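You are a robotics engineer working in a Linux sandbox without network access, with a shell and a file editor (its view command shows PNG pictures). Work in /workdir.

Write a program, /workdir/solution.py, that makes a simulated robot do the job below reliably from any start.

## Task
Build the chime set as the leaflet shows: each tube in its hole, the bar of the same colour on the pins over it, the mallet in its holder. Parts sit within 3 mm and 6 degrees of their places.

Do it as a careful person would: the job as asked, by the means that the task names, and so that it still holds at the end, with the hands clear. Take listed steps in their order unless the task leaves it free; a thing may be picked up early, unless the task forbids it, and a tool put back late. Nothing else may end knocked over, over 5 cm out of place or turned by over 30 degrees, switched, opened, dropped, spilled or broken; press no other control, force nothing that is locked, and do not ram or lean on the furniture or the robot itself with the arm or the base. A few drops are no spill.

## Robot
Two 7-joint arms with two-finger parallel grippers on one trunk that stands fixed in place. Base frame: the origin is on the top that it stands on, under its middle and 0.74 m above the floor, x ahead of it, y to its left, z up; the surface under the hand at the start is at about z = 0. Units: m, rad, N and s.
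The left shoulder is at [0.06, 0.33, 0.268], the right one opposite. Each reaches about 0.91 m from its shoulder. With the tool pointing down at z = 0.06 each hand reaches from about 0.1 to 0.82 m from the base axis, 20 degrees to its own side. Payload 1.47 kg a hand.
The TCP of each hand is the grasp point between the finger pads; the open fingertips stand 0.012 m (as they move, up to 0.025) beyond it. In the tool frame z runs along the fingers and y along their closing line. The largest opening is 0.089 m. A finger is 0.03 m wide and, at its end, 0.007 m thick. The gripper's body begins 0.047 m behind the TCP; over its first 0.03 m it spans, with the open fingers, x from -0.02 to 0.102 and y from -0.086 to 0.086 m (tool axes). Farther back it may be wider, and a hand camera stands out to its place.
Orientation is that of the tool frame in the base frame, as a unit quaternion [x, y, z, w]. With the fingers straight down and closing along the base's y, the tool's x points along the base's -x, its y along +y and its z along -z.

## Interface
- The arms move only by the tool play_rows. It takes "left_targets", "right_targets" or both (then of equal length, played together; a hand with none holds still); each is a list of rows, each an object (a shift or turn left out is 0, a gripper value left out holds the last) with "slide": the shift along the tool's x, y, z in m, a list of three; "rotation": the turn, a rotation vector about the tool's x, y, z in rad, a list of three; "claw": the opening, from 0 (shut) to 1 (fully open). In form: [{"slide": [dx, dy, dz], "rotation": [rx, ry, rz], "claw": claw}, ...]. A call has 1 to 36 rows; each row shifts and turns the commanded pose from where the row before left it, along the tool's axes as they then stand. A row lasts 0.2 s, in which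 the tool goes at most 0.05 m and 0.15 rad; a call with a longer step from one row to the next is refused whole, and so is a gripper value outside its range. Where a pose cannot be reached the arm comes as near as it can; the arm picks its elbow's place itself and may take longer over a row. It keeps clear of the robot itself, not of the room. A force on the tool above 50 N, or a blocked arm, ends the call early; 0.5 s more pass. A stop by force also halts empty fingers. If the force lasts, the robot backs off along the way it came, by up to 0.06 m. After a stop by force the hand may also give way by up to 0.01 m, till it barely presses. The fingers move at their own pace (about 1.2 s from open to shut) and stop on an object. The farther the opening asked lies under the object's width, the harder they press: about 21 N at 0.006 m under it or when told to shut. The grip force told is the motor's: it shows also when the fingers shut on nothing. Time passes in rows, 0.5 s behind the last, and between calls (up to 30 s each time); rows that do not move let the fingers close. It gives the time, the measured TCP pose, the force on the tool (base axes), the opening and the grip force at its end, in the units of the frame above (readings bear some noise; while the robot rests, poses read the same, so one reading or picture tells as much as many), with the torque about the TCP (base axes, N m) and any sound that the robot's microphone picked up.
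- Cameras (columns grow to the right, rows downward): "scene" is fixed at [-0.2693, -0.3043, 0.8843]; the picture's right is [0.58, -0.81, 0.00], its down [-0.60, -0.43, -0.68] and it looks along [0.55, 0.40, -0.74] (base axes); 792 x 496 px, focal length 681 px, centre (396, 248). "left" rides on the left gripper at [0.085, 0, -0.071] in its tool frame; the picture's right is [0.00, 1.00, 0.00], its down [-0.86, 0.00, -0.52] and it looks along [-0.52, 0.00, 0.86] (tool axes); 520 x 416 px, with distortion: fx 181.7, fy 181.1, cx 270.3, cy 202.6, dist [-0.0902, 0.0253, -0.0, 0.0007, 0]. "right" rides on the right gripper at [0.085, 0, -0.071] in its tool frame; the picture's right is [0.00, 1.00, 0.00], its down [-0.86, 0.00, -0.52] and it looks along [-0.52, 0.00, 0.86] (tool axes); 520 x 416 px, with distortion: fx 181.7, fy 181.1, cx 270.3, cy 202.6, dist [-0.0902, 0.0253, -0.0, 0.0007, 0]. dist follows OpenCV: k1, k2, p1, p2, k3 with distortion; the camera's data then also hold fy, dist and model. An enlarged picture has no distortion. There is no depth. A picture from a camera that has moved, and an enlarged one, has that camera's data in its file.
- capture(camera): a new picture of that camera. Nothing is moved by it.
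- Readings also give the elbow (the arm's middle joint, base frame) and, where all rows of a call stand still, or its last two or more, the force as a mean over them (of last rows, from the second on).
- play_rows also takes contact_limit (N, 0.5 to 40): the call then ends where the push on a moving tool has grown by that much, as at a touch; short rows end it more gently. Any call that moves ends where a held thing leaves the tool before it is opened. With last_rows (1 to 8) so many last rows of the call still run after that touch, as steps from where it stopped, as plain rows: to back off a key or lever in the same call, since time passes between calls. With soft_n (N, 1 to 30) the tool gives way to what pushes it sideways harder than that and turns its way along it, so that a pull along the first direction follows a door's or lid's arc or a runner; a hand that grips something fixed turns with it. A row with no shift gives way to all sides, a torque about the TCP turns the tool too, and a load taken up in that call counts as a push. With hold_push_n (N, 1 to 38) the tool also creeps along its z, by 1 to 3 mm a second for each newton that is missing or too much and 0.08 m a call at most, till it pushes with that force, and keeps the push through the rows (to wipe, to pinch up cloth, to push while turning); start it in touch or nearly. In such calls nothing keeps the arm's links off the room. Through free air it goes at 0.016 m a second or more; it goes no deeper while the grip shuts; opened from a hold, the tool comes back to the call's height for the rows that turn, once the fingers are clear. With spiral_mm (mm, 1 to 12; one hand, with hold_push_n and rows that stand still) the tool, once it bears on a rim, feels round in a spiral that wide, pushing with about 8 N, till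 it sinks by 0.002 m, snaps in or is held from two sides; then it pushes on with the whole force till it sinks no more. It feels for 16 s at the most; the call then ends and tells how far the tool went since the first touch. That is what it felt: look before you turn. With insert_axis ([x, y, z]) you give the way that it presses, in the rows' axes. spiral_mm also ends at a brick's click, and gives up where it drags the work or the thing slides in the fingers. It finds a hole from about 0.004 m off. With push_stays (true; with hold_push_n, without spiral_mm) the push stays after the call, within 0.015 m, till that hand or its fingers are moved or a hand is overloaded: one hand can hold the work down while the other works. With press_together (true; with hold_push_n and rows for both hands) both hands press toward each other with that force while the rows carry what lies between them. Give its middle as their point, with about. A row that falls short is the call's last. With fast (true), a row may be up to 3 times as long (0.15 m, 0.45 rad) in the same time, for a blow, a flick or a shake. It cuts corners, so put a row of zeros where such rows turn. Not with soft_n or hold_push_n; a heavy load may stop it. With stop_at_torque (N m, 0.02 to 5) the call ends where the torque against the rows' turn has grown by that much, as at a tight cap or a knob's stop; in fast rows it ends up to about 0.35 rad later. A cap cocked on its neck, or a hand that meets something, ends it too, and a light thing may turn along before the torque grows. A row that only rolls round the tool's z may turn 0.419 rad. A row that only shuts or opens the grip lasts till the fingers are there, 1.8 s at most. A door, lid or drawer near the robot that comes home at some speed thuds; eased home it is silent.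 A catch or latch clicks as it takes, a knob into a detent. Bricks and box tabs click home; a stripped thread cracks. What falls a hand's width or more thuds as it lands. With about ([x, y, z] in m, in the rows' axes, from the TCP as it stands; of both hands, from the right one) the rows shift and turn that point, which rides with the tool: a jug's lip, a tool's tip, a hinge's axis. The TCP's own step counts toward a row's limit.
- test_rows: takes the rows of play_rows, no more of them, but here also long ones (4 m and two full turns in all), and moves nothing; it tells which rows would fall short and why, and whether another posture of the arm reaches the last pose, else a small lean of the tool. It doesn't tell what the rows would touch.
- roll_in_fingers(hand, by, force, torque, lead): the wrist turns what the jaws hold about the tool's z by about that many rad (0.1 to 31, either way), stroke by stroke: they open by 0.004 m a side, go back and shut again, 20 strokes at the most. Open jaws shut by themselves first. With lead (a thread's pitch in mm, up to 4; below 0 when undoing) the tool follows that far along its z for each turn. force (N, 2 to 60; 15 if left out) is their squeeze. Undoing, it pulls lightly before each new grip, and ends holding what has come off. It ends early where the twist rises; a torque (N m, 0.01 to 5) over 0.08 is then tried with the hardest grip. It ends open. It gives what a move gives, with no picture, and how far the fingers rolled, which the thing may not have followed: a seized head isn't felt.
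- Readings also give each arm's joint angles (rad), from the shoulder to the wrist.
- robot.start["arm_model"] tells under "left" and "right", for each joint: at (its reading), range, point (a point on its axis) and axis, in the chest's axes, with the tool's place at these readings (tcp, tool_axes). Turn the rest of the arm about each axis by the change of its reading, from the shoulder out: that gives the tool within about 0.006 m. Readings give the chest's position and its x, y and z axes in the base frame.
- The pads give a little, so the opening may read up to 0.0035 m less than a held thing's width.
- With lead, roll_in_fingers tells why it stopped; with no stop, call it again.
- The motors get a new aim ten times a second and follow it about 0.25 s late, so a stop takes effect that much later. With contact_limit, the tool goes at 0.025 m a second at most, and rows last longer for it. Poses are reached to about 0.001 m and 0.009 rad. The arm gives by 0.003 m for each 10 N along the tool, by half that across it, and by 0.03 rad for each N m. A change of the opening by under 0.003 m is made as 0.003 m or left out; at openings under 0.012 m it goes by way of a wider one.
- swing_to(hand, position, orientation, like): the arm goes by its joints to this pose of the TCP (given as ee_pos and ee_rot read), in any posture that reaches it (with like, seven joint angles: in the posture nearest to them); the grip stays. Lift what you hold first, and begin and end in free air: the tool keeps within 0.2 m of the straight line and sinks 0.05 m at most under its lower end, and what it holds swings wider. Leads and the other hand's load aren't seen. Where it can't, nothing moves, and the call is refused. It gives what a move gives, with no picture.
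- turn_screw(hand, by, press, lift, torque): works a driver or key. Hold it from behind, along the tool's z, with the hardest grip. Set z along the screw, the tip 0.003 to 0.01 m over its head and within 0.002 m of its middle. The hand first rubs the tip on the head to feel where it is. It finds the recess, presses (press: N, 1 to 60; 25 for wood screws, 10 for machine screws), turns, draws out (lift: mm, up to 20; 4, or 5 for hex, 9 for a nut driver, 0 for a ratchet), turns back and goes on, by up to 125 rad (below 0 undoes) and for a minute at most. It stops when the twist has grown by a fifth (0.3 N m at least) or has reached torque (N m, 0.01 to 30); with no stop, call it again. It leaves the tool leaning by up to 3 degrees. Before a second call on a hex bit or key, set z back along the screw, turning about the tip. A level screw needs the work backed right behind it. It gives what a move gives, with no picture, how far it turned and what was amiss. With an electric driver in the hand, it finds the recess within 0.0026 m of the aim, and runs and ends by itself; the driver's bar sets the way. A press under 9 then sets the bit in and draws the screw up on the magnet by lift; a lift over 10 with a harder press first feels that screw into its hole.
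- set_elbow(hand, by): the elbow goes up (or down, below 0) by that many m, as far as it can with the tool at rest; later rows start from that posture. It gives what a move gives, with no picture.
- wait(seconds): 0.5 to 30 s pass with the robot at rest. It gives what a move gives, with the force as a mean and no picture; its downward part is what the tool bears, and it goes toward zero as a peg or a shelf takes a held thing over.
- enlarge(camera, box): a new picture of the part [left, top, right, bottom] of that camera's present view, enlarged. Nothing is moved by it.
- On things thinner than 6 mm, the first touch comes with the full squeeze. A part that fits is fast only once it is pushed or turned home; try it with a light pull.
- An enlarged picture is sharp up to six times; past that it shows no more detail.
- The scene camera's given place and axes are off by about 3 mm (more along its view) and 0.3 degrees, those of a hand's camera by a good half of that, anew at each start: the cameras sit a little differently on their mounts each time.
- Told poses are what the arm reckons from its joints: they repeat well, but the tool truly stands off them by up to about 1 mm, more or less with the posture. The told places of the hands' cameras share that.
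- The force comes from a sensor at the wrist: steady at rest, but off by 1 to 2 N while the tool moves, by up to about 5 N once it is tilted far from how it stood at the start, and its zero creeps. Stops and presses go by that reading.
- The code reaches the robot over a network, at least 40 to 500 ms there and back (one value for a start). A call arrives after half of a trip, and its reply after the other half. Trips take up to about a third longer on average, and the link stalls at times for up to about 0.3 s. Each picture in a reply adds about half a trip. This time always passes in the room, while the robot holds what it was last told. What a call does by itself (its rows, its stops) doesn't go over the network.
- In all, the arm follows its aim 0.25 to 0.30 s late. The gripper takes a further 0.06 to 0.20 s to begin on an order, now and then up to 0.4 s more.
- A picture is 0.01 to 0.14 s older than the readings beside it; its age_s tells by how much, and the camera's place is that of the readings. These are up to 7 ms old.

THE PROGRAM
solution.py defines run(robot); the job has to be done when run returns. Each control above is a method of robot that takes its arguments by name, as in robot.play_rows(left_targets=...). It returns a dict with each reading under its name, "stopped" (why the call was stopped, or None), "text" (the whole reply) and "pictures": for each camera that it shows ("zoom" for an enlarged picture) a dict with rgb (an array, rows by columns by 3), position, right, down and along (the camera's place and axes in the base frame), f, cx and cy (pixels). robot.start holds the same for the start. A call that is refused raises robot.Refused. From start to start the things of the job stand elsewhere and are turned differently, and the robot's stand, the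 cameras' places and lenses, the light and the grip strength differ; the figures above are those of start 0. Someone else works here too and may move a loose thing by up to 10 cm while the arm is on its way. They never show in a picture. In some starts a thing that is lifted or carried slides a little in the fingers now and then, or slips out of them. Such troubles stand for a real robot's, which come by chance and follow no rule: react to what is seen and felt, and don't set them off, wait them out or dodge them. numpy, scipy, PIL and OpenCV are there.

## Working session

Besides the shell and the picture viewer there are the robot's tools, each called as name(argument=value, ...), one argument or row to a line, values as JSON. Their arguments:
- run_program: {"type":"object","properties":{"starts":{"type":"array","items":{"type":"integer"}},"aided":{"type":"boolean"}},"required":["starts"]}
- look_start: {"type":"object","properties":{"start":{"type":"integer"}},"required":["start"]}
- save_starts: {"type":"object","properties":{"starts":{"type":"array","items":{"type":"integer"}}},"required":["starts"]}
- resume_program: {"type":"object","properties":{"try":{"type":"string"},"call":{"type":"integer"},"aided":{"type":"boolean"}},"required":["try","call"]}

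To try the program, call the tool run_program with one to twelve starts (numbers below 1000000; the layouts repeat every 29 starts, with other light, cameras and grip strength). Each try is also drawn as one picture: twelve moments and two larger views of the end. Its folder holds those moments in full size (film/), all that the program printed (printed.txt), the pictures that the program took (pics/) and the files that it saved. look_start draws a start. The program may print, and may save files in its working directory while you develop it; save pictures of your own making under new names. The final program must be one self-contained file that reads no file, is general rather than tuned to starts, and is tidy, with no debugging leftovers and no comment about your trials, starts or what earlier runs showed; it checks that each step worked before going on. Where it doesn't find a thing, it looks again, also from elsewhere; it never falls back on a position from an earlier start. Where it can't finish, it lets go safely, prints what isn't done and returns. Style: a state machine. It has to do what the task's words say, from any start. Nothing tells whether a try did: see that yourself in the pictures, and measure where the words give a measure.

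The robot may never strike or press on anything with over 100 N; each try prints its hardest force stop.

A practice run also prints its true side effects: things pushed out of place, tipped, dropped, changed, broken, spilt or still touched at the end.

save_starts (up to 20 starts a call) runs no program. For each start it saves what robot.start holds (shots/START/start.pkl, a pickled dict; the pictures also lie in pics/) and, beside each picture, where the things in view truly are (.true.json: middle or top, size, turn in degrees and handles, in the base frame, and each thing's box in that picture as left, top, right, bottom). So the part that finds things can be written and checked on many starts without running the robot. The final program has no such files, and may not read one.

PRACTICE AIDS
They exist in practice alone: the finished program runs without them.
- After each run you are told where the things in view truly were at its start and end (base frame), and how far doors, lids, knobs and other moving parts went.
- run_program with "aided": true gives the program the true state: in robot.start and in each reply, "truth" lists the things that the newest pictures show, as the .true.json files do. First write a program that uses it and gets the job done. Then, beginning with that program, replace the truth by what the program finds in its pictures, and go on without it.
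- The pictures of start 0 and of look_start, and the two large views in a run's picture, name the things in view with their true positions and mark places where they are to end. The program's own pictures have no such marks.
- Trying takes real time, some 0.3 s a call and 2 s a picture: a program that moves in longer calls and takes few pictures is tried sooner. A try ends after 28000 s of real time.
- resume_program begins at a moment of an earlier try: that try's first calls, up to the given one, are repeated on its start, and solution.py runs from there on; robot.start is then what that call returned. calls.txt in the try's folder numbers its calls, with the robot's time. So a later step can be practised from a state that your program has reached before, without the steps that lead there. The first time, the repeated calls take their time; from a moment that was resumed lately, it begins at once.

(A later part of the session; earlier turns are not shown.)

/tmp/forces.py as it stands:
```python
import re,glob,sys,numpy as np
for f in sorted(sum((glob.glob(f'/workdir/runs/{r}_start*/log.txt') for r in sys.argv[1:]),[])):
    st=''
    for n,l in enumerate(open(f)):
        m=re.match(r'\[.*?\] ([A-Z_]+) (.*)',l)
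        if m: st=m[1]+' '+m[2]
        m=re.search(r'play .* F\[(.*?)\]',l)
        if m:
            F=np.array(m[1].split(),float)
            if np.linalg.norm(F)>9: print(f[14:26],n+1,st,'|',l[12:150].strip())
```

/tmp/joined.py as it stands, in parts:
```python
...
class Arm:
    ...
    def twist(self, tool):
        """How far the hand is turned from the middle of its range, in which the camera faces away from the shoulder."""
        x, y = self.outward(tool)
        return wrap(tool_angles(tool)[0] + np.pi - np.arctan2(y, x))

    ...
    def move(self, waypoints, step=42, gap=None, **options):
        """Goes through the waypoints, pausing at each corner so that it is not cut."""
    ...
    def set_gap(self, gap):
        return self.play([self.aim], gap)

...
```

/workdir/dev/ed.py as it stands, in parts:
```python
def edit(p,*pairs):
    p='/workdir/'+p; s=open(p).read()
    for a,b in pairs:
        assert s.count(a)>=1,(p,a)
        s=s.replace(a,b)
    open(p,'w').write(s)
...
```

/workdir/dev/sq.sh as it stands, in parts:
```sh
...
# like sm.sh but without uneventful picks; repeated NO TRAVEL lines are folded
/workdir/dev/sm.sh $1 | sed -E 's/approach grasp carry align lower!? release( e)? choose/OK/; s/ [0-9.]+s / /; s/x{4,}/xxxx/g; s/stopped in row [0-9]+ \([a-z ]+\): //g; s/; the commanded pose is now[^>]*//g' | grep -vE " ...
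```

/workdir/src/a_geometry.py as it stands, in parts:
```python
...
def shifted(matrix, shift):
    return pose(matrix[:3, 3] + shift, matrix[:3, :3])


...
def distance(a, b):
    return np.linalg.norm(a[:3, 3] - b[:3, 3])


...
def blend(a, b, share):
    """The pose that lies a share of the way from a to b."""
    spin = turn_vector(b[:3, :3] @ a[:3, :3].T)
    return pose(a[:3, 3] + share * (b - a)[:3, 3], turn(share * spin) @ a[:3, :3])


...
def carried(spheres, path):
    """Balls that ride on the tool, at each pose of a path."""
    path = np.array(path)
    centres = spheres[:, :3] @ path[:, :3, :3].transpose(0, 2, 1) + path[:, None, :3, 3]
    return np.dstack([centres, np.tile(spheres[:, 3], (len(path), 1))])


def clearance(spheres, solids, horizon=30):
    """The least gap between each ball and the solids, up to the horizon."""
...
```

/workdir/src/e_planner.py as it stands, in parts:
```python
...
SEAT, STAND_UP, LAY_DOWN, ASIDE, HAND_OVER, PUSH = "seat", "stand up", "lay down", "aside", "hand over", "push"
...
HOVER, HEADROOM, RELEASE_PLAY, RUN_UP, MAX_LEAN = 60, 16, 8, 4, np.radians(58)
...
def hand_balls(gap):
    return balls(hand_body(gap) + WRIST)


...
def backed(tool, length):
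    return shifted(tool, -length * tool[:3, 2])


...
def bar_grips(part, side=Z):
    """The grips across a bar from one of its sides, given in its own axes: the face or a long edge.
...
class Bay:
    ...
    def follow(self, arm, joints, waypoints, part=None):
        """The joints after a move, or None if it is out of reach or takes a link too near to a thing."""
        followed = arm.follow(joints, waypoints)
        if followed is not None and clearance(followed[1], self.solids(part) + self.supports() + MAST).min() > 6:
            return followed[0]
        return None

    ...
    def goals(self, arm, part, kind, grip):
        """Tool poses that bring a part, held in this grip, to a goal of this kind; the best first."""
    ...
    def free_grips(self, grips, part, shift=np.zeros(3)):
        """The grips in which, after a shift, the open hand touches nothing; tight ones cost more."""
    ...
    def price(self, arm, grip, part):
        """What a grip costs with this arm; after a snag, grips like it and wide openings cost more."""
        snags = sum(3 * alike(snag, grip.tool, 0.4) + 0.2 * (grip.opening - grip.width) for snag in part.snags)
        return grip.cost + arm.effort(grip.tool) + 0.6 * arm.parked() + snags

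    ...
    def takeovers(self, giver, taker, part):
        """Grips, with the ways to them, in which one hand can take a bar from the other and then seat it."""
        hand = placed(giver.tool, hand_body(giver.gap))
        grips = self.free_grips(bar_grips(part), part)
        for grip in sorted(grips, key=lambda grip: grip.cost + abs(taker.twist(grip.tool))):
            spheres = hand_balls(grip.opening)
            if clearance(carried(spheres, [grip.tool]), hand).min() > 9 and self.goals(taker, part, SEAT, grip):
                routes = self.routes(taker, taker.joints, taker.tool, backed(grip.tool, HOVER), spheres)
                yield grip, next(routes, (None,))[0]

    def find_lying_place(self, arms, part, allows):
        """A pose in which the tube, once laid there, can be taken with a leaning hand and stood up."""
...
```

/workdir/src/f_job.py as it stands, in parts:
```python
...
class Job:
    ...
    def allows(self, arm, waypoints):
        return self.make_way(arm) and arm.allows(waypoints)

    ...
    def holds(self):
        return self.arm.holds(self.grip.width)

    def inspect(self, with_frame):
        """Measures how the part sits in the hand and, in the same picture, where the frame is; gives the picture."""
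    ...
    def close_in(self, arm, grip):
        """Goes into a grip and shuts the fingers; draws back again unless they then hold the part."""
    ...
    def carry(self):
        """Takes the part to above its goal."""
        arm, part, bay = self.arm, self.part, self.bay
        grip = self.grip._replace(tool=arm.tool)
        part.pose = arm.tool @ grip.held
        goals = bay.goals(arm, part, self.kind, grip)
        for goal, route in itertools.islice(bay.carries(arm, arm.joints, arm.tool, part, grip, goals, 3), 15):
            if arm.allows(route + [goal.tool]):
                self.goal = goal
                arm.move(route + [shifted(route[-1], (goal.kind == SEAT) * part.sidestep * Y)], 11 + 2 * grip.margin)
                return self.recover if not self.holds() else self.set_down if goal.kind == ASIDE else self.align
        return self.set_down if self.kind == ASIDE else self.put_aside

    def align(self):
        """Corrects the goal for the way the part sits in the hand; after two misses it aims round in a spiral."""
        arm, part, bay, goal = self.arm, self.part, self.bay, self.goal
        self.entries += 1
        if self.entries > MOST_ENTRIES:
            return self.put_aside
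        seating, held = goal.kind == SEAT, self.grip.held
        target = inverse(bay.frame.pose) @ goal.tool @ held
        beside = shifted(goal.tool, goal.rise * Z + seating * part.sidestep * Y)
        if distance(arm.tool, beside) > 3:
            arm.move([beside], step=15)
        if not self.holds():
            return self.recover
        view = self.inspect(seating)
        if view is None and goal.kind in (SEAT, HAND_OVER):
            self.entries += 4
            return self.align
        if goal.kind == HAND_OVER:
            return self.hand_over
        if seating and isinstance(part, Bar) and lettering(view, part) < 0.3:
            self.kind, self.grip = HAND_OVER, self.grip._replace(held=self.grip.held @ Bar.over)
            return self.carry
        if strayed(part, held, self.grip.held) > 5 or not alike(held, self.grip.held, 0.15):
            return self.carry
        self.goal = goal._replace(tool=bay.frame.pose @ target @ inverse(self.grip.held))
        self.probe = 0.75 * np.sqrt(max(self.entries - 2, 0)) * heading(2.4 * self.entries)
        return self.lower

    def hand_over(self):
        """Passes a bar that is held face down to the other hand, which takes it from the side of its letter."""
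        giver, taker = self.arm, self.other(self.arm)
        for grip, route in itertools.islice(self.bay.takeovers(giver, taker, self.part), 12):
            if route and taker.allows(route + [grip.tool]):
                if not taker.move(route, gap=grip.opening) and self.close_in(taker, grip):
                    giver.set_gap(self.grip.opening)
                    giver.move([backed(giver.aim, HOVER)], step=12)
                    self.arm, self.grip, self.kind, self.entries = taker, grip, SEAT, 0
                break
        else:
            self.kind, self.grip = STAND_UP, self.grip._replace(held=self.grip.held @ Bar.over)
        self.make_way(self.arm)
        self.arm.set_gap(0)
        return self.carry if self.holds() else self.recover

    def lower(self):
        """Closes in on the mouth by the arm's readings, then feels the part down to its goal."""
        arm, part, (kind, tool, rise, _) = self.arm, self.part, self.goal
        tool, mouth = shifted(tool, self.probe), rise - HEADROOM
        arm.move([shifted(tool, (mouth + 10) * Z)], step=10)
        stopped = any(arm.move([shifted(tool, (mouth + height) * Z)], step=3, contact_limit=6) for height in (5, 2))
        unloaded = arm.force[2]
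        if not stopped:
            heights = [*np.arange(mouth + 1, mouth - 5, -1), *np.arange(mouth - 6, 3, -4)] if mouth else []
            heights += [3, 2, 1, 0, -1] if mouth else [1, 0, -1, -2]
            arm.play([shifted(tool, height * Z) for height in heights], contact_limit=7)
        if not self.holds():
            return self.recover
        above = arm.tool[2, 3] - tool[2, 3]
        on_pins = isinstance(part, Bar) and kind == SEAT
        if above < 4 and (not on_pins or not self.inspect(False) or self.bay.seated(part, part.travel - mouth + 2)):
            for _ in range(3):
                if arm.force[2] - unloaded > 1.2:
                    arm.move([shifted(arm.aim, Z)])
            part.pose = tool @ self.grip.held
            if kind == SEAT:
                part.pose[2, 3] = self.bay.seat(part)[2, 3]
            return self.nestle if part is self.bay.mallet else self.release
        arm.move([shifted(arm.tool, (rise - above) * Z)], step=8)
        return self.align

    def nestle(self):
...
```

```bash
cd /workdir/dev && cat > /tmp/e2.py <<'EOF'
import sys; sys.path.insert(0,'/workdir/dev')
from ed import *
edit('src/e_planner.py',
("""        grips = self.free_grips(bar_grips(part), part)
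        for grip in sorted(grips, key=lambda grip: grip.cost + abs(taker.twist(grip.tool))):
            spheres = hand_balls(grip.opening)
            if clearance(carried(spheres, [grip.tool]), hand).min() > 9 and self.goals(taker, part, SEAT, grip):
                routes = self.routes(taker, taker.joints, taker.tool, backed(grip.tool, HOVER), spheres)
                yield grip, next(routes, (None,))[0]
""","""        grips = self.free_grips(bar_grips(part), part)
        for grip in sorted(grips, key=lambda grip: self.price(taker, grip, part) + abs(taker.twist(grip.tool)))[:200]:
            spheres, hover = hand_balls(grip.opening), backed(grip.tool, HOVER)
            if clearance(carried(spheres, [grip.tool]), hand).min() > 9 and self.goals(taker, part, SEAT, grip):
                route, joints = next(self.routes(taker, taker.joints, taker.tool, hover, spheres), (None, None))
                if route and self.follow(taker, joints, [hover, grip.tool], part) is not None:
                    yield grip, route
"""))
edit('src/f_job.py',
("""                self.goal = goal
                arm.move(route + [shifted(route[-1], (goal.kind == SEAT) * part.sidestep * Y)], 11 + 2 * grip.margin)
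                return self.recover if not self.holds() else self.set_down if goal.kind == ASIDE else self.align
        return self.set_down if self.kind == ASIDE else self.put_aside
""","""                self.goal, (*way, above) = goal, route
                arm.move([*way, blend(above, way[-1], 30 / max(distance(above, way[-1]), 30))], 11 + 2 * grip.margin)
                return self.poise if self.holds() else self.recover
        return self.set_down if self.kind == ASIDE else self.put_aside

    def poise(self):
        \"\"\"Goes the last stretch to above the goal by feel, since the part may have slid down in the fingers.\"\"\"
        arm, (kind, tool, rise, _) = self.arm, self.goal
        beside = shifted(tool, rise * Z + (kind == SEAT) * self.part.sidestep * Y)
        if distance(arm.tool, beside) > 3 and arm.move([beside], step=5, contact_limit=8):
            arm.move([shifted(arm.tool, 8 * Z)])
        return self.recover if not self.holds() else self.set_down if kind == ASIDE else self.align
"""),
("""        beside = shifted(goal.tool, goal.rise * Z + seating * part.sidestep * Y)
        if distance(arm.tool, beside) > 3:
            arm.move([beside], step=15)
        if not self.holds():
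            return self.recover
        view = self.inspect(seating)
        if view is None and goal.kind in (SEAT, HAND_OVER):
            self.entries += 4
            return self.align
""","""        view = self.inspect(seating)
        if view is None and goal.kind in (SEAT, HAND_OVER):
            self.entries += 4
            return self.poise
"""),
("""            if route and taker.allows(route + [grip.tool]):
                if not taker.move(route, gap=grip.opening) and self.close_in(taker, grip):
                    giver.set_gap(self.grip.opening)
                    giver.move([backed(giver.aim, HOVER)], step=12)
                    self.arm, self.grip, self.kind, self.entries = taker, grip, SEAT, 0
                break
""","""            if taker.allows(route + [grip.tool]):
                if not taker.move(route, gap=grip.opening) and self.close_in(taker, grip):
                    giver.set_gap(self.grip.opening)
                    giver.move([backed(giver.aim, HOVER)], step=12)
                    self.arm, self.grip, self.kind, self.entries = taker, grip, SEAT, 0
                else:
                    self.part.snags += (grip.tool,)
                    self.entries += 7
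                break
"""),
("""        arm.move([shifted(tool, (mouth + 10) * Z)], step=10)
        stopped = any(arm.move([shifted(tool, (mouth + height) * Z)], step=3, contact_limit=6) for height in (5, 2))
""","""        stopped = any(arm.move([shifted(tool, (mouth + height) * Z)], step=5, contact_limit=6) for height in (10, 5, 2))
"""),
("""        arm.move([shifted(arm.tool, (rise - above) * Z)], step=8)
        return self.align
""","""        arm.move([shifted(arm.tool, (rise - above) * Z)], step=8)
        return self.poise
"""))
EOF
python3 /tmp/e2.py && cd .. && ./mk.sh && grep -n -A8 "^def blend\|^def between\|^def alike" src/a_geometry.py; grep -n "sidestep" src/*; awk 'length>120' src/*; cd dev; time python3 ho.py | grep -v unreachable | cut -c1-200; cat sq.sh
```

```text
1952 solution.py
97:def alike(a, b, angle, length=20):
98-    return distance(a, b) < length and np.trace(a[:3, :3].T @ b[:3, :3]) > 3 - angle ** 2
99-
100-
101-def tool_pose(position, yaw=0.0, pitch=0.0, roll=0.0):
102-    """With no turn the fingers point down, close along y, and the camera is on the robot's side."""
103-    return pose(position, turn(yaw * Z) @ turn(pitch * Y) @ turn(roll * X) @ DOWN)
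104-
105-
--
115:def blend(a, b, share):
116-    """The pose that lies a share of the way from a to b."""
117-    spin = turn_vector(b[:3, :3] @ a[:3, :3].T)
118-    return pose(a[:3, 3] + share * (b - a)[:3, 3], turn(share * spin) @ a[:3, :3])
119-
120-
121:def between(waypoints, step, angle):
122-    """Poses along straight legs through the waypoints, at most step and angle apart."""
123-    path = [waypoints[0]]
124-    for a, b in zip(waypoints, waypoints[1:]):
125-        shift, spin = b[:3, 3] - a[:3, 3], turn_vector(b[:3, :3] @ a[:3, :3].T)
126-        count = int(np.ceil(max(np.linalg.norm(shift) / step, np.linalg.norm(spin) / angle) - 1e-3))
127-        path += [pose(a[:3, 3] + shift * k / count, turn(spin * k / count) @ a[:3, :3]) for k in range(1, count + 1)]
128-    return path
129-
src/b_things.py:139:    sidestep = -22  # how far beside its seat it is held so that the seat shows in the picture
src/b_things.py:147:    sidestep = 0
src/f_job.py:304:        beside = shifted(tool, rise * Z + (kind == SEAT) * self.part.sidestep * Y)
36.235 left 0 0 giver [262.  22. 340.] q[ 0.5 -0.8 -0.1  3.   1.8  1.1 -0.6] taker#0 [304. -18. 340.] [180.  -0. -90.] q[ 1.  -0.7 -0.5  2.8  1.7  0.9 -0.8] []
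36.235 left 0 0.5 giver [262.  22. 340.] q[ 0.3 -0.8  0.1  3.   1.8  1.3 -0.6] taker#0 [234. -38. 340.] [-166.    0.  -90.] q[ 0.9 -0.8 -0.6  2.9  1.4  1.1 -0.6] []
36.235 left 0 -0.5 giver [262.  22. 340.] q[ 0.9 -0.9 -0.4  2.9  1.7  0.9 -0.7] taker#0 [204.  11. 340.] [-57.  -0.  90.] q[ 0.5 -1.4  0.9  3.  -1.2  0.1  0.5] []
36.235 left 42 0 giver [262.  22. 340.] q[ 0.5 -0.8 -0.1  3.   1.8  1.1 -0.6] taker#0 [220. -18. 340.] [180.  -0. -90.] q[ 0.8 -1.  -0.1  3.1  1.8  0.9 -0.6] []
36.235 left 42 -0.5 giver [262.  22. 340.] q[ 1.  -0.9 -0.4  2.9  1.7  0.8 -0.7] taker#0 [204.  11. 340.] [-57.  -0.  90.] q[ 0.5 -1.4  0.9  3.  -1.2  0.1  0.5] []
36.235 left -42 0 giver [262.  22. 340.] q[ 0.5 -0.8 -0.1  3.   1.8  1.2 -0.6] taker#0 [304. -18. 340.] [180.  -0. -90.] q[ 1.  -0.7 -0.5  2.8  1.7  0.9 -0.8] []
36.235 left -42 0.5 giver [262.  22. 340.] q[ 0.3 -0.8  0.1  3.   1.8  1.3 -0.6] taker#0 [303.   2. 340.] [180.   0. -90.] q[ 1.  -0.6 -0.5  2.8  1.8  1.  -0.8] []
36.235 left -42 -0.5 giver [262.  22. 340.] q[ 0.8 -0.8 -0.3  3.   1.8  1.  -0.7] taker#0 [290. -38. 340.] [166.  -0. -90.] q[ 0.8 -1.  -0.2  3.   2.   0.7 -0.8] []
36.235 left e -0.5 giver [262.  22. 340.] q[ 1.  -0.9 -0.5  2.9  1.7  0.8 -0.7] taker#0 [176.  27. 340.] [-57.  -0.  90.] q[ 0.6 -1.3  1.   2.9 -1.1  0.2  0.4] []
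36.235 left -e 0 giver [262.  22. 340.] q[ 0.4 -0.8 -0.   3.   1.8  1.2 -0.6] taker#0 [336. -18. 340.] [180.  -0. -90.] q[ 1.  -0.6 -0.6  2.7  1.6  1.  -0.8] []
36.235 left -e 0.5 giver [262.  22. 340.] q[ 0.3 -0.8  0.1  3.   1.8  1.3 -0.6] taker#0 [331.  17. 340.] [180.   0. -90.] q[ 1.  -0.5 -0.5  2.7  1.8  1.  -0.8] []
36.235 left -e -0.5 NO CARRY
36.235 right 0 0 giver [262. -22. 340.] q[ 0.5 -0.8 -0.   3.   1.8  1.2 -0.6] taker#0 [304.  18. 340.] [-180.    0.   90.] q[ 1.  -0.7 -0.5  2.8  1.7  0.9 -0.8] []
36.235 right 0 0.5 giver [262. -22. 340.] q[ 0.1 -0.8  0.2  3.   1.9  1.4 -0.6] taker#0 [234.  38. 340.] [166.  -0.  90.] q[ 0.9 -0.8 -0.6  2.9  1.4  1.1 -0.6] []
36.235 right 42 0 giver [290. -22. 340.] q[-1.4  1.6  1.6  2.9 -1.   0.   1. ] taker#0 [248.  18. 340.] [-180.    0.   90.] q[ 0.9 -0.9 -0.3  3.   1.8  0.9 -0.7] []
36.235 right 42 -0.5 giver [262. -22. 340.] q[ 0.8 -0.8 -0.3  3.   1.8  1.  -0.7] taker#0 [204. -11. 340.] [ 57.   0. -90.] q[ 0.5 -1.4  0.9  3.  -1.2  0.   0.5] []
36.235 right -42 0 giver [262. -22. 340.] q[ 0.5 -0.8 -0.   3.   1.8  1.2 -0.6] taker#0 [304.  18. 340.] [-180.    0.   90.] q[ 1.  -0.7 -0.5  2.8  1.7  0.9 -0.8] []
36.235 right -42 0.5 giver [262. -22. 340.] q[ 0.1 -0.9  0.2  3.   1.9  1.4 -0.6] taker#0 [308.  -2. 340.] [166.  -0.  90.] q[ 1.  -0.4 -0.7  2.6  1.5  1.3 -0.7] ['leaflet:13']
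36.235 right e -0.5 giver [262. -22. 340.] q[ 0.8 -0.9 -0.3  3.   1.7  1.  -0.7] taker#0 [176. -27. 340.] [ 57.   0. -90.] q[ 0.6 -1.3  1.   2.9 -1.1  0.2  0.4] []
36.235 right -e 0 giver [262. -22. 340.] q[ 0.4 -0.8  0.   3.   1.8  1.2 -0.6] taker#0 [336.  18. 340.] [-180.    0.   90.] q[ 1.  -0.6 -0.6  2.7  1.6  1.  -0.8] []
36.235 right -e 0.5 giver [262. -22. 340.] q[ 0.1 -0.9  0.2  3.   1.9  1.4 -0.6] taker#0 [331. -17. 340.] [-180.   -0.   90.] q[ 1.  -0.5 -0.5  2.7  1.8  1.  -0.8] []
36.235 right -e -0.5 NO CARRY
36.231 left 0 0 giver [262.  22. 340.] q[ 0.6 -0.8 -0.1  3.   1.8  1.1 -0.6] taker#0 [304. -18. 340.] [-180.    0.  -90.] q[ 1.  -0.7 -0.5  2.8  1.7  0.9 -0.8] []
36.231 left 0 0.5 giver [262.  22. 340.] q[ 0.3 -0.8  0.1  3.   1.8  1.3 -0.6] taker#0 [234. -38. 340.] [-166.    0.  -90.] q[ 0.9 -0.8 -0.6  2.9  1.4  1.1 -0.6] []
36.231 left 0 -0.5 giver [262.  22. 340.] q[ 1.  -0.9 -0.5  2.9  1.7  0.8 -0.7] taker#0 [204.  11. 340.] [-57.  -0.  90.] q[ 0.5 -1.4  0.9  3.  -1.2  0.   0.5] []
36.231 left 42 0 giver [262.  22. 340.] q[ 0.5 -0.8 -0.1  3.   1.8  1.1 -0.6] taker#0 [220. -18. 340.] [-180.    0.  -90.] q[ 0.8 -1.  -0.1  3.1  1.8  0.9 -0.6] []
36.231 left 42 -0.5 giver [262.  22. 340.] q[ 1.1 -0.9 -0.5  2.9  1.7  0.7 -0.7] taker#0 [204.  11. 340.] [-57.  -0.  90.] q[ 0.5 -1.4  0.9  3.  -1.2  0.   0.5] []
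36.231 left -42 0 giver [262.  22. 340.] q[ 0.5 -0.8 -0.1  3.   1.8  1.1 -0.6] taker#0 [304. -18. 340.] [-180.    0.  -90.] q[ 1.  -0.7 -0.5  2.8  1.7  0.9 -0.8] []
36.231 left -42 0.5 giver [262.  22. 340.] q[ 0.3 -0.8  0.1  3.   1.8  1.3 -0.6] taker#0 [308.   2. 340.] [-166.    0.  -90.] q[ 1.  -0.4 -0.7  2.6  1.5  1.3 -0.7] []
36.231 left -42 -0.5 giver [262.  22. 340.] q[ 1.  -0.9 -0.4  2.9  1.7  0.8 -0.7] taker#0 [290. -38. 340.] [166.  -0. -90.] q[ 0.8 -1.  -0.2  3.   2.   0.7 -0.8] []
36.231 left e -0.5 giver [262.  22. 340.] q[ 1.1 -0.9 -0.5  2.9  1.7  0.8 -0.7] taker#0 [176.  27. 340.] [-57.  -0.  90.] q[ 0.6 -1.3  1.   2.9 -1.1  0.2  0.4] []
36.231 left -e 0 giver [262.  22. 340.] q[ 0.5 -0.8 -0.1  3.   1.8  1.2 -0.6] taker#0 [337. -18. 340.] [-180.    0.  -90.] q[ 1.  -0.6 -0.6  2.7  1.6  1.  -0.8] []
36.231 left -e 0.5 giver [262.  22. 340.] q[ 0.3 -0.8  0.1  3.   1.8  1.3 -0.6] taker#0 [336.  18. 340.] [-166.    0.  -90.] q[ 1.  -0.3 -0.6  2.5  1.6  1.4 -0.7] []
36.231 left -e -0.5 giver [262.  22. 340.] q[ 0.8 -0.9 -0.3  2.9  1.7  0.9 -0.7] taker#0 [319. -53. 340.] [166.  -0. -90.] q[ 0.9 -0.9 -0.5  2.9  1.9  0.6 -0.8] []
36.231 right 0 0 giver [290. -22. 370.] q[-1.4  1.6  1.8  2.9 -0.7  0.   0.9] taker#0 [332.  18. 370.] [180.  -0.  90.] q[ 0.8 -0.6 -0.4  2.7  1.6  1.  -0.7] []
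36.231 right 0 0.5 giver [262. -22. 340.] q[ 0.1 -0.9  0.3  3.   1.9  1.5 -0.6] taker#0 [234.  38. 340.] [166.  -0.  90.] q[ 0.9 -0.8 -0.6  2.9  1.4  1.1 -0.6] []
36.231 right 42 0 NO CARRY
36.231 right 42 -0.5 giver [262. -22. 340.] q[ 0.7 -0.8 -0.2  3.   1.8  1.  -0.7] taker#0 [204. -11. 340.] [ 57.   0. -90.] q[ 0.5 -1.4  0.9  3.  -1.2  0.1  0.5] []
36.231 right -42 0 giver [290. -22. 370.] q[-1.4  1.6  1.8  2.9 -0.8  0.   1. ] taker#0 [332.  18. 370.] [180.  -0.  90.] q[ 0.8 -0.6 -0.4  2.7  1.6  1.  -0.7] []
36.231 right -42 0.5 giver [262. -22. 340.] q[ 0.1 -0.9  0.3  3.   1.9  1.5 -0.6] taker#0 [308.  -2. 340.] [166.  -0.  90.] q[ 1.  -0.4 -0.7  2.6  1.5  1.3 -0.7] []
36.231 right e -0.5 giver [262. -22. 340.] q[ 0.7 -0.8 -0.2  3.   1.8  1.  -0.7] taker#0 [176. -27. 340.] [ 57.   0. -90.] q[ 0.6 -1.3  1.   2.9 -1.1  0.2  0.4] []
36.231 right -e 0 giver [262. -22. 340.] q[ 0.5 -0.8 -0.   3.   1.8  1.2 -0.6] taker#0 [337.  18. 340.] [180.  -0.  90.] q[ 1.  -0.6 -0.6  2.7  1.6  1.  -0.8] []
36.231 right -e 0.5 giver [262. -22. 340.] q[ 0.1 -0.9  0.3  3.   1.9  1.4 -0.6] taker#0 [336. -18. 340.] [166.  -0.  90.] q[ 1.  -0.3 -0.6  2.5  1.6  1.4 -0.7] []
#!/bin/sh
# like sm.sh but without uneventful picks; repeated NO TRAVEL lines are folded
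/workdir/dev/sm.sh $1 | sed -E 's/approach grasp carry align lower!? release( e)? choose/OK/; s/ [0-9.]+s / /; s/x{4,}/xxxx/g; s/stopped in row [0-9]+ \([a-z ]+\): //g; s/; the commanded pose is now[^>]*//g' | grep -vE "seat at.* OKx*$" | awk '/NO TRAVEL|NO PLAN/{k=substr($0,13,50); if (k in seen) next; seen[k]=1} {print}'
real	0m28.694s
user	0m54.871s
sys	0m1.586s
```

```bash
cd /workdir/dev && cat > /tmp/e3.py <<'EOF'
import sys; sys.path.insert(0,'/workdir/dev')
from ed import *
edit('src/e_planner.py',
("""        grips = self.free_grips(bar_grips(part), part)
        for grip in sorted(grips, key=lambda grip: self.price(taker, grip, part) + abs(taker.twist(grip.tool)))[:200]:
""","""        grips = self.free_grips([grip for grip in bar_grips(part) if abs(taker.twist(grip.tool)) < 1.3], part)
        for grip in sorted(grips, key=lambda grip: self.price(taker, grip, part)):
"""))
EOF
python3 /tmp/e3.py && cd .. && ./mk.sh && cd dev && sed -i 's/approach grasp carry align lower/approach grasp carry poise align lower/' sq.sh && cat sm.sh && time python3 ho.py | grep -v unreachable | cut -c1-200 | grep "36.235\|NO"; python3 rs.py 36.235:480
```

```text
1952 solution.py
#!/bin/sh
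grep -vE "^\[[ 0-9]*\] +(fit|goal)" $1/log.txt | awk '
/ play /{ if ($0 ~ /stopped/ && $0 !~ /as much as was asked/) {sub(/.*q\[[^]]*\] /,""); printf " <%s>", substr($0,1,90)} else if ($0 ~ /stopped/) printf "!"; next}
/ HUNT /{next}
/ VERIFY | LETTER |EMULATED/{sub(/^\[[ 0-9]*\] +/,""); printf " {%s}", $0; next}
/ plan | NO PLAN|NO TRAVEL|HUNTED/{gsub(/array|  +/," "); printf "\n%s", substr($0,1,150); next}
/NOT ALLOWED/{printf "x"; next}
/elbow/{next}
/^\[[ 0-9]*\] [A-Z_]+/{sub(/^\[[ 0-9]*\] /,""); printf " %s", tolower($1); next}
END{print ""}'
36.235 left 0 0 giver [262.  22. 340.] q[ 0.5 -0.8 -0.1  3.   1.8  1.1 -0.6] taker#0 [304. -18. 340.] [180.  -0. -90.] q[ 1.  -0.7 -0.5  2.8  1.7  0.9 -0.8] []
36.235 left 0 0.5 giver [262.  22. 340.] q[ 0.3 -0.8  0.1  3.   1.8  1.3 -0.6] taker#0 [234. -38. 340.] [-166.    0.  -90.] q[ 0.9 -0.8 -0.6  2.9  1.4  1.1 -0.6] []
36.235 left 0 -0.5 giver [262.  22. 340.] q[ 0.9 -0.9 -0.4  2.9  1.7  0.9 -0.7] taker#0 [204.  11. 340.] [-57.  -0.  90.] q[ 0.5 -1.4  0.9  3.  -1.2  0.1  0.5] []
36.235 left 42 0 giver [262.  22. 340.] q[ 0.5 -0.8 -0.1  3.   1.8  1.1 -0.6] taker#0 [220. -18. 340.] [180.  -0. -90.] q[ 0.8 -1.  -0.1  3.1  1.8  0.9 -0.6] []
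36.235 left 42 -0.5 giver [262.  22. 340.] q[ 1.  -0.9 -0.4  2.9  1.7  0.8 -0.7] taker#0 [204.  11. 340.] [-57.  -0.  90.] q[ 0.5 -1.4  0.9  3.  -1.2  0.1  0.5] []
36.235 left -42 0 giver [262.  22. 340.] q[ 0.5 -0.8 -0.1  3.   1.8  1.2 -0.6] taker#0 [304. -18. 340.] [180.  -0. -90.] q[ 1.  -0.7 -0.5  2.8  1.7  0.9 -0.8] []
36.235 left -42 0.5 giver [262.  22. 340.] q[ 0.3 -0.8  0.1  3.   1.8  1.3 -0.6] taker#0 [303.   2. 340.] [180.   0. -90.] q[ 1.  -0.6 -0.5  2.8  1.8  1.  -0.8] []
36.235 left -42 -0.5 giver [262.  22. 340.] q[ 0.8 -0.8 -0.3  3.   1.8  1.  -0.7] taker#0 [290. -38. 340.] [166.  -0. -90.] q[ 0.8 -1.  -0.2  3.   2.   0.7 -0.8] []
36.235 left e -0.5 giver [262.  22. 340.] q[ 1.  -0.9 -0.5  2.9  1.7  0.8 -0.7] taker#0 [176.  27. 340.] [-57.  -0.  90.] q[ 0.6 -1.3  1.   2.9 -1.1  0.2  0.4] []
36.235 left -e 0 giver [262.  22. 340.] q[ 0.4 -0.8 -0.   3.   1.8  1.2 -0.6] taker#0 [336. -18. 340.] [180.  -0. -90.] q[ 1.  -0.6 -0.6  2.7  1.6  1.  -0.8] []
36.235 left -e 0.5 giver [262.  22. 340.] q[ 0.3 -0.8  0.1  3.   1.8  1.3 -0.6] taker#0 [331.  17. 340.] [180.   0. -90.] q[ 1.  -0.5 -0.5  2.7  1.8  1.  -0.8] []
36.235 left -e -0.5 NO CARRY
36.235 right 0 0 giver [262. -22. 340.] q[ 0.5 -0.8 -0.   3.   1.8  1.2 -0.6] taker#0 [304.  18. 340.] [-180.    0.   90.] q[ 1.  -0.7 -0.5  2.8  1.7  0.9 -0.8] []
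36.235 right 0 0.5 giver [262. -22. 340.] q[ 0.1 -0.8  0.2  3.   1.9  1.4 -0.6] taker#0 [234.  38. 340.] [166.  -0.  90.] q[ 0.9 -0.8 -0.6  2.9  1.4  1.1 -0.6] []
36.235 right 42 0 giver [290. -22. 340.] q[-1.4  1.6  1.6  2.9 -1.   0.   1. ] taker#0 [248.  18. 340.] [-180.    0.   90.] q[ 0.9 -0.9 -0.3  3.   1.8  0.9 -0.7] []
36.235 right 42 -0.5 giver [262. -22. 340.] q[ 0.8 -0.8 -0.3  3.   1.8  1.  -0.7] taker#0 [204. -11. 340.] [ 57.   0. -90.] q[ 0.5 -1.4  0.9  3.  -1.2  0.   0.5] []
36.235 right -42 0 giver [262. -22. 340.] q[ 0.5 -0.8 -0.   3.   1.8  1.2 -0.6] taker#0 [304.  18. 340.] [-180.    0.   90.] q[ 1.  -0.7 -0.5  2.8  1.7  0.9 -0.8] []
36.235 right -42 0.5 giver [262. -22. 340.] q[ 0.1 -0.9  0.2  3.   1.9  1.4 -0.6] taker#0 [308.  -2. 340.] [166.  -0.  90.] q[ 1.  -0.4 -0.7  2.6  1.5  1.3 -0.7] ['leaflet:13']
36.235 right e -0.5 giver [262. -22. 340.] q[ 0.8 -0.9 -0.3  3.   1.7  1.  -0.7] taker#0 [176. -27. 340.] [ 57.   0. -90.] q[ 0.6 -1.3  1.   2.9 -1.1  0.2  0.4] []
36.235 right -e 0 giver [262. -22. 340.] q[ 0.4 -0.8  0.   3.   1.8  1.2 -0.6] taker#0 [336.  18. 340.] [-180.    0.   90.] q[ 1.  -0.6 -0.6  2.7  1.6  1.  -0.8] []
36.235 right -e 0.5 giver [262. -22. 340.] q[ 0.1 -0.9  0.2  3.   1.9  1.4 -0.6] taker#0 [331. -17. 340.] [-180.   -0.   90.] q[ 1.  -0.5 -0.5  2.7  1.8  1.  -0.8] []
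36.235 right -e -0.5 NO CARRY
36.231 right 42 0 NO CARRY
036_start235 state 13 time 485.0 ['356 485.2 s play_rows', '357 485.3 s enlarge']
real	0m20.562s
user	0m40.131s
sys	0m0.432s
```

```bash
cd /workdir/dev && cat > /tmp/e4.py <<'EOF'
import sys; sys.path.insert(0,'/workdir/dev')
from ed import *
edit('src/e_planner.py',
("if abs(taker.twist(grip.tool)) < 1.3], part)","if grip.tool[0, 0] > 0], part)"),
("""Grips, with the ways to them, in which one hand can take a bar from the other and then seat it.""",
 """Grips, with the ways to them, in which one hand, camera outward, can take a bar from the other to seat it."""))
EOF
python3 /tmp/e4.py && cd .. && ./mk.sh && awk 'length>120' src/* && cd dev && time python3 ho.py | grep -v unreachable | cut -c1-200 | grep -- "-0.5 \|NO"; python3 rs.py 36.235:480
```

```text
1952 solution.py
36.235 left 0 0 giver [262.  22. 340.] q[ 0.5 -0.8 -0.1  3.   1.8  1.1 -0.6] taker#0 [304. -18. 340.] [180.  -0. -90.] q[ 1.  -0.7 -0.5  2.8  1.7  0.9 -0.8] []
36.235 left 0 -0.5 giver [262.  22. 340.] q[ 0.9 -0.9 -0.4  2.9  1.7  0.9 -0.7] taker#0 [221.   2. 340.] [180.  -0. -90.] q[ 0.7 -0.9 -0.   3.   2.   0.9 -0.6] []
36.235 left 42 -0.5 giver [262.  22. 340.] q[ 1.  -0.9 -0.4  2.9  1.7  0.8 -0.7] taker#0 [221.   3. 342.] [180.  -3. -84.] q[ 0.6 -1.   0.1  3.   1.9  1.  -0.4] []
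36.235 left -42 0 giver [262.  22. 340.] q[ 0.5 -0.8 -0.1  3.   1.8  1.2 -0.6] taker#0 [304. -18. 340.] [180.  -0. -90.] q[ 1.  -0.7 -0.5  2.8  1.7  0.9 -0.8] []
36.235 left -42 0.5 giver [262.  22. 340.] q[ 0.3 -0.8  0.1  3.   1.8  1.3 -0.6] taker#0 [303.   2. 340.] [180.   0. -90.] q[ 1.  -0.6 -0.5  2.8  1.8  1.  -0.8] []
36.235 left -42 -0.5 giver [262.  22. 340.] q[ 0.8 -0.8 -0.3  3.   1.8  1.  -0.7] taker#0 [290. -38. 340.] [166.  -0. -90.] q[ 0.8 -1.  -0.2  3.   2.   0.7 -0.8] []
36.235 left e -0.5 giver [262.  22. 340.] q[ 1.  -0.9 -0.5  2.9  1.7  0.8 -0.7] taker#0 [192.  18. 342.] [180.  -3. -84.] q[ 0.4 -1.2  0.5  3.   2.   1.1 -0.2] []
36.235 left -e 0.5 giver [262.  22. 340.] q[ 0.3 -0.8  0.1  3.   1.8  1.3 -0.6] taker#0 [331.  17. 340.] [180.   0. -90.] q[ 1.  -0.5 -0.5  2.7  1.8  1.  -0.8] []
36.235 left -e -0.5 NO CARRY
36.235 right 0 0 giver [262. -22. 340.] q[ 0.5 -0.8 -0.   3.   1.8  1.2 -0.6] taker#0 [304.  18. 340.] [-180.    0.   90.] q[ 1.  -0.7 -0.5  2.8  1.7  0.9 -0.8] []
36.235 right 42 -0.5 giver [262. -22. 340.] q[ 0.8 -0.8 -0.3  3.   1.8  1.  -0.7] taker#0 [221.  -3. 342.] [-180.   -3.   84.] q[ 0.6 -1.   0.1  3.   1.9  1.  -0.4] []
36.235 right -42 0 giver [262. -22. 340.] q[ 0.5 -0.8 -0.   3.   1.8  1.2 -0.6] taker#0 [304.  18. 340.] [-180.    0.   90.] q[ 1.  -0.7 -0.5  2.8  1.7  0.9 -0.8] []
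36.235 right e -0.5 giver [262. -22. 340.] q[ 0.8 -0.9 -0.3  3.   1.7  1.  -0.7] taker#0 [192. -18. 342.] [-180.   -3.   84.] q[ 0.4 -1.2  0.5  3.   2.1  1.1 -0.2] []
36.235 right -e 0.5 giver [262. -22. 340.] q[ 0.1 -0.9  0.2  3.   1.9  1.4 -0.6] taker#0 [331. -17. 340.] [-180.   -0.   90.] q[ 1.  -0.5 -0.5  2.7  1.8  1.  -0.8] []
36.235 right -e -0.5 NO CARRY
36.231 left 0 0 giver [262.  22. 340.] q[ 0.6 -0.8 -0.1  3.   1.8  1.1 -0.6] taker#0 [304. -18. 340.] [-180.    0.  -90.] q[ 1.  -0.7 -0.5  2.8  1.7  0.9 -0.8] []
36.231 left 0 -0.5 giver [262.  22. 340.] q[ 1.  -0.9 -0.5  2.9  1.7  0.8 -0.7] taker#0 [221.   2. 340.] [-180.   -0.  -90.] q[ 0.7 -0.9 -0.   3.   2.   0.9 -0.6] []
36.231 left 42 -0.5 giver [262.  22. 340.] q[ 1.1 -0.9 -0.5  2.9  1.7  0.7 -0.7] taker#0 [216.   3. 342.] [166.  -2. -83.] q[ 0.4 -1.3  0.7  3.1  2.2  0.9 -0.1] []
36.231 left -42 0 giver [262.  22. 340.] q[ 0.5 -0.8 -0.1  3.   1.8  1.1 -0.6] taker#0 [304. -18. 340.] [-180.    0.  -90.] q[ 1.  -0.7 -0.5  2.8  1.7  0.9 -0.8] []
36.231 left -42 -0.5 giver [262.  22. 340.] q[ 1.  -0.9 -0.4  2.9  1.7  0.8 -0.7] taker#0 [290. -38. 340.] [166.  -0. -90.] q[ 0.8 -1.  -0.2  3.   2.   0.7 -0.8] []
36.231 left e -0.5 giver [262.  22. 340.] q[ 1.1 -0.9 -0.5  2.9  1.7  0.8 -0.7] taker#0 [188.  19. 342.] [166.  -2. -83.] q[ 0.5 -1.5  0.9  3.1  2.3  0.8  0.1] []
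36.231 left -e -0.5 giver [262.  22. 340.] q[ 0.8 -0.9 -0.3  2.9  1.7  0.9 -0.7] taker#0 [314. -51. 342.] [151.  -0. -83.] q[ 0.3 -1.1  0.4  3.   2.2  0.7 -0.4] []
36.231 right 42 0 NO CARRY
36.231 right 42 -0.5 giver [262. -22. 340.] q[ 0.7 -0.8 -0.2  3.   1.8  1.  -0.7] taker#0 [216.  -3. 342.] [-166.   -2.   83.] q[ 0.4 -1.4  0.7  3.1  2.2  0.9 -0.1] []
36.231 right e -0.5 giver [262. -22. 340.] q[ 0.7 -0.8 -0.2  3.   1.8  1.  -0.7] taker#0 [188. -19. 342.] [-166.   -2.   83.] q[ 0.5 -1.5  0.9  3.1  2.3  0.8  0.1] []
036_start235 state 13 time 485.0 ['356 485.2 s play_rows', '357 485.3 s enlarge']
real	0m20.584s
user	0m40.030s
sys	0m0.601s
```

```bash
cd /workdir/dev && python3 rs.py 36.235:480 36.235:338
```

```text
036_start235 state 13 time 485.0 ['356 485.2 s play_rows', '357 485.3 s enlarge']
036_start235 state 11 time 340.0 ['266 339.8 s play_rows', '267 339.9 s enlarge']
```

resume_program(
  try="036_start235",
  call=357,
)

```text
start 235: the program ran to its end; ended at 621 s after 100 calls; force stops 0; side effects: none; picture: runs/037_start235/film.png
truly, at the start (base frame, m): resonator tube middle [0.136, -0.131, 0.05], turned 110.0 degrees; chime bar middle [0.235, 0.407, 0.025], turned -90.0 degrees; resonator tube middle [0.299, -0.093, 0.045], turned 150.0 degrees; chime bar middle [0.235, 0.319, 0.025], turned -90.0 degrees; resonator tube middle [0.241, -0.256, 0.041], turned -131.0 degrees; chime bar middle [0.235, 0.495, 0.025], turned -90.0 degrees; resonator tube middle [0.206, -0.124, 0.036], turned 41.0 degrees; chime bar middle [0.235, 0.363, 0.025], turned -90.0 degrees; resonator tube middle [0.144, -0.074, 0.033], turned -156.0 degrees; chime bar middle [0.235, 0.451, 0.025], turned -90.0 degrees; chime mallet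 middle [0.29, -0.22, 0.101], turned -90.0 degrees; sliding door middle [0.49, 0.119, 0.301], slid to 0.97 (shut 0.0, open 0.97); chime set leaflet middle [0.406, 0.13, 0.149], turned -90.0 degrees; chime frame middle [0.235, 0.127, 0.064], turned -90.0 degrees; chime work board middle [0.235, 0.13, 0.026], turned -90.0 degrees
truly, at the end (base frame, m): resonator tube middle [0.236, 0.228, 0.061], turned 83.0 degrees; chime bar middle [0.235, 0.228, 0.107], turned -90.0 degrees; resonator tube middle [0.236, 0.184, 0.065], turned 103.0 degrees; chime bar middle [0.235, 0.182, 0.107], turned -90.0 degrees; resonator tube middle [0.235, 0.138, 0.069], turned -147.0 degrees; chime bar middle [0.236, 0.137, 0.107], turned -90.0 degrees; resonator tube middle [0.236, 0.093, 0.074], turned -5.0 degrees; chime bar middle [0.235, 0.093, 0.107], turned -90.0 degrees; resonator tube middle [0.235, 0.047, 0.077], turned 130.0 degrees; chime bar middle [0.235, 0.047, 0.107], turned -90.0 degrees; chime mallet middle [0.286, -0.01, 0.146], turned -173.0 degrees; cd case middle [0.282, 0.824, 0.513], turned -90.0 degrees; cd case middle [0.277, 0.836, 0.513], turned -90.0 degrees; sliding door middle [0.49, 0.119, 0.301], slid to 0.97 (shut 0.0, open 0.97); chime set leaflet middle [0.406, 0.13, 0.149], turned -90.0 degrees; chime frame middle [0.235, 0.127, 0.064], turned -90.0 degrees
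truly, parts that move: sliding door slides from 0 (shut) to 970 (open) mm: 970 at the start, 970 to 970 on the way, 970 at the end
The chime set is built.
```

resume_program(
  try="036_start235",
  call=267,
)

```text
start 235: the program ran to its end; ended at 516 s after 122 calls; force stops 0; side effects: none; picture: runs/038_start235/film.png
truly, at the start (base frame, m): resonator tube middle [0.136, -0.131, 0.05], turned 110.0 degrees; chime bar middle [0.235, 0.407, 0.025], turned -90.0 degrees; resonator tube middle [0.299, -0.093, 0.045], turned 150.0 degrees; chime bar middle [0.235, 0.319, 0.025], turned -90.0 degrees; resonator tube middle [0.241, -0.256, 0.041], turned -131.0 degrees; chime bar middle [0.235, 0.495, 0.025], turned -90.0 degrees; resonator tube middle [0.206, -0.124, 0.036], turned 41.0 degrees; chime bar middle [0.235, 0.363, 0.025], turned -90.0 degrees; resonator tube middle [0.144, -0.074, 0.033], turned -156.0 degrees; chime bar middle [0.235, 0.451, 0.025], turned -90.0 degrees; chime mallet middle [0.29, -0.22, 0.101], turned -90.0 degrees; sliding door middle [0.49, 0.119, 0.301], slid to 0.97 (shut 0.0, open 0.97); chime set leaflet middle [0.406, 0.13, 0.149], turned -90.0 degrees; chime frame middle [0.235, 0.127, 0.064], turned -90.0 degrees; chime work board middle [0.235, 0.13, 0.026], turned -90.0 degrees
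truly, at the end (base frame, m): resonator tube middle [0.236, 0.228, 0.061], turned 83.0 degrees; chime bar middle [0.235, 0.228, 0.107], turned -90.0 degrees; resonator tube middle [0.236, 0.184, 0.065], turned 103.0 degrees; chime bar middle [0.235, 0.182, 0.107], turned -90.0 degrees; resonator tube middle [0.235, 0.138, 0.069], turned -147.0 degrees; chime bar middle [0.235, 0.138, 0.107], turned -90.0 degrees; resonator tube middle [0.236, 0.093, 0.074], turned -5.0 degrees; chime bar middle [0.235, 0.093, 0.107], turned -90.0 degrees; resonator tube middle [0.235, 0.047, 0.077], turned 130.0 degrees; chime bar middle [0.235, 0.047, 0.107], turned -90.0 degrees; chime mallet middle [0.286, -0.011, 0.146], turned -105.0 degrees; cd case middle [0.282, 0.824, 0.513], turned -90.0 degrees; cd case middle [0.277, 0.836, 0.513], turned -90.0 degrees; sliding door middle [0.49, 0.119, 0.301], slid to 0.97 (shut 0.0, open 0.97); chime set leaflet middle [0.406, 0.13, 0.149], turned -90.0 degrees; chime frame middle [0.235, 0.127, 0.064], turned -90.0 degrees
truly, parts that move: sliding door slides from 0 (shut) to 970 (open) mm: 970 at the start, 970 to 970 on the way, 970 at the end
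The chime set is built.
```

```bash
cd /workdir && for r in 037 038; do dev/sm.sh runs/${r}_start235 | cut -c1-330; python3 /tmp/forces.py $r; grep -A12 "HAND_OVER" runs/${r}_start235/log.txt | cut -c1-170; done
```

```text
 choose
[ 659 486] plan yellow bar right seat at[ 98.2 -130.5 32.8] [180 1 5] w26/38 c3.8 m12 2.0s approach grasp carry poise align {LETTER yellow bar 0.03} carry poise align hand_over carry poise align lower release choose
[ 771 550] plan mallet right seat at[ 289.1 -222.3 186.2] [-165 0 0] w24/36 c0.0 m12 6.9s approach grasp carry poise align lower nestle release choose
[ 833 583] plan mallet right seat at[288.5 -9.2 230.6] [-105 -2 0] w24/36 c0.1 m12 0.6s approach grasp carry poise align lower nestle release choose check finish
[ 692  508] HAND_OVER yellow bar
[ 706  513]     play left n18  -> [325.1  76.2 343.7] [-179.3    0.1   86.9] gap38.0 F[-1.6 -0.4  0.8] q[ 1.1 -1.  -0.8  2.8  1.2  0.8 -0.5] 
[ 708  514]     play left n2  -> [325.1  47.3 341.8] [-179.4    0.2   86.9] gap38.0 F[-1.4  0.1  1.5] q[ 1.2 -0.9 -0.8  2.8  1.4  0.7 -0.6] 
[ 711  516]     play left n6 6 -> [325.6  20.5 340.4] [-179.3    0.1   86.9] gap38.0 F[-1.3  0.4  1.6] q[ 1.3 -0.8 -0.8  2.8  1.5  0.6 -0.7] 
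[ 713  517]     play left n1 6 -> [325.5  17.3 340.6] [-179.2    0.5   86.5] gap38.0 F[-1.4  0.2  1.3] q[ 1.3 -0.8 -0.8  2.8  1.5  0.6 -0.7] 
[ 715  518]     play left n1  -> [325.9  17.4 341.1] [-179.2    0.2   86.6] gap26.0 F[-1.6  0.4  2.7] q[ 1.3 -0.8 -0.8  2.8  1.5  0.6 -0.7] 
[ 716  519]     play right n1  -> [262.6 -22.8 339.4] [179.9  -0.1 -90.2] gap38.0 F[ 0.7 -1.3 -0.6] q[ 1.1 -1.  -0.6  2.9  1.7  0.7 -0.7] 
[ 720  521]     play right n5  -> [262.8 -82.7 339.1] [179.8  -0.2 -90.2] gap38.0 F[ 0.5 -0.9 -0.6] q[ 0.9 -1.2 -0.7  3.   1.2  0.8 -0.4] 
[ 728  526]     play right n18  -> [ 281.1 -478.3  339. ] [90.2 -0.1 -0.1] gap38.0 F[ 0.6 -0.6 -0.1] q[-0.7 -0.7  0.1  2.3  0.   1.5  0.9] 
[ 730  526]     play left n1  -> [325.7  17.4 340.1] [-179.3    0.4   86.5] gap26.0 F[-1.6  0.2  1.4] q[ 1.3 -0.8 -0.8  2.8  1.5  0.6 -0.7] 
[ 730  526] CARRY yellow bar
[ 737  531]     play left n20  -> [232.3 136.2 183.9] [-179.8   -0.1    0.2] gap26.0 F[0.  0.1 0.1] q[ 0.6 -0.7  0.2  2.8  0.2  1.1  0.7] 
[ 737  531] POISE yellow bar
 choose
[ 542 341] plan yellow bar left seat at[228.4 418.6 45.2] [-169 0 0] w26/38 c0.0 m12 1.6s approach grasp carry poise align {LETTER yellow bar 0.04} carry put_aside carry poise set_down! recover {VERIFY v6 n4 yellow bar q0.88 141}
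[ 673 410] HUNTED yellow bar [ -69.5 -268.2 16.2] z[-0.1 0.2 57.3] yaw0.0 [] [] choose
[ 674 410] plan yellow bar right seat at[ 184.9 -132.3 37. ] [-180 0 0] w26/38 c3.2 m12 0.9s approach grasp carry poise align {LETTER yellow bar 0.03} carry poise align hand_over carry poise align lower release choose
[ 791 476] plan mallet right seat at[ 289.1 -222.3 186.2] [-165 0 0] w24/36 c0.0 m12 6.5s approach grasp carry poise align lower nestle release choose check finish
[ 718  436] HAND_OVER yellow bar
[ 727  441]     play left n18  -> [219.9  75.5 358.1] [-179.5   -0.3   75.6] gap38.0 F[-1.4 -0.1  1.1] q[ 0.9 -1.5 -0.4  3.1  0.8  0.7  0.2] 
[ 730  442]     play left n2  -> [220.2  47.1 351.6] [-179.5   -0.3   75.6] gap38.0 F[-1.1 -0.2  1.2] q[ 1.1 -1.3 -0.4  3.1  1.   0.5  0.2] 
[ 733  444]     play left n6 6 -> [220.8  21.1 345.2] [-179.    -0.6   76. ] gap38.0 F[-1.4 -0.3  1.4] q[ 1.3 -1.2 -0.4  3.   1.1  0.2  0.1] 
[ 735  444]     play left n1 6 -> [221.3  18.3 345.6] [-178.9   -0.6   76. ] gap38.0 F[-1.1  0.1  1.1] q[ 1.4 -1.2 -0.4  3.   1.1  0.2  0. ] 
[ 737  446]     play left n1  -> [220.9  18.2 345.5] [-179.    -0.2   75.7] gap26.4 F[-1.3  0.   1.6] q[ 1.4 -1.2 -0.4  3.   1.1  0.2  0.1] 
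[ 739  447]     play right n1  -> [263.3 -22.4 339.7] [179.9  -0.2 -89.7] gap38.0 F[ 0.5 -1.  -0.4] q[ 1.1 -1.  -0.6  2.9  1.6  0.7 -0.7] 
[ 742  448]     play right n5  -> [262.8 -82.8 339.4] [179.8  -0.2 -89.6] gap38.0 F[ 0.6 -0.9 -0.4] q[ 0.9 -1.2 -0.7  3.   1.2  0.8 -0.4] 
[ 751  453]     play right n18  -> [ 281.2 -478.7  337.9] [89.8 -0.3  0. ] gap38.0 F[ 0.9 -0.8 -0.4] q[-0.6 -0.7  0.   2.3  0.   1.5  1. ] 
[ 753  454]     play left n1  -> [221.   18.2 345.3] [-178.9   -0.3   75.6] gap26.0 F[-1.1  0.1  1.4] q[ 1.4 -1.2 -0.4  3.   1.1  0.2  0.1] 
[ 753  454] CARRY yellow bar
[ 761  459]     play left n20  -> [213.  132.8 182.5] [179.9  -0.1 -13.7] gap26.4 F[ 0.   0.  -0.7] q[ 0.7 -0.6  0.3  2.7  0.   1.2  0.9] 
[ 761  459] POISE yellow bar
```

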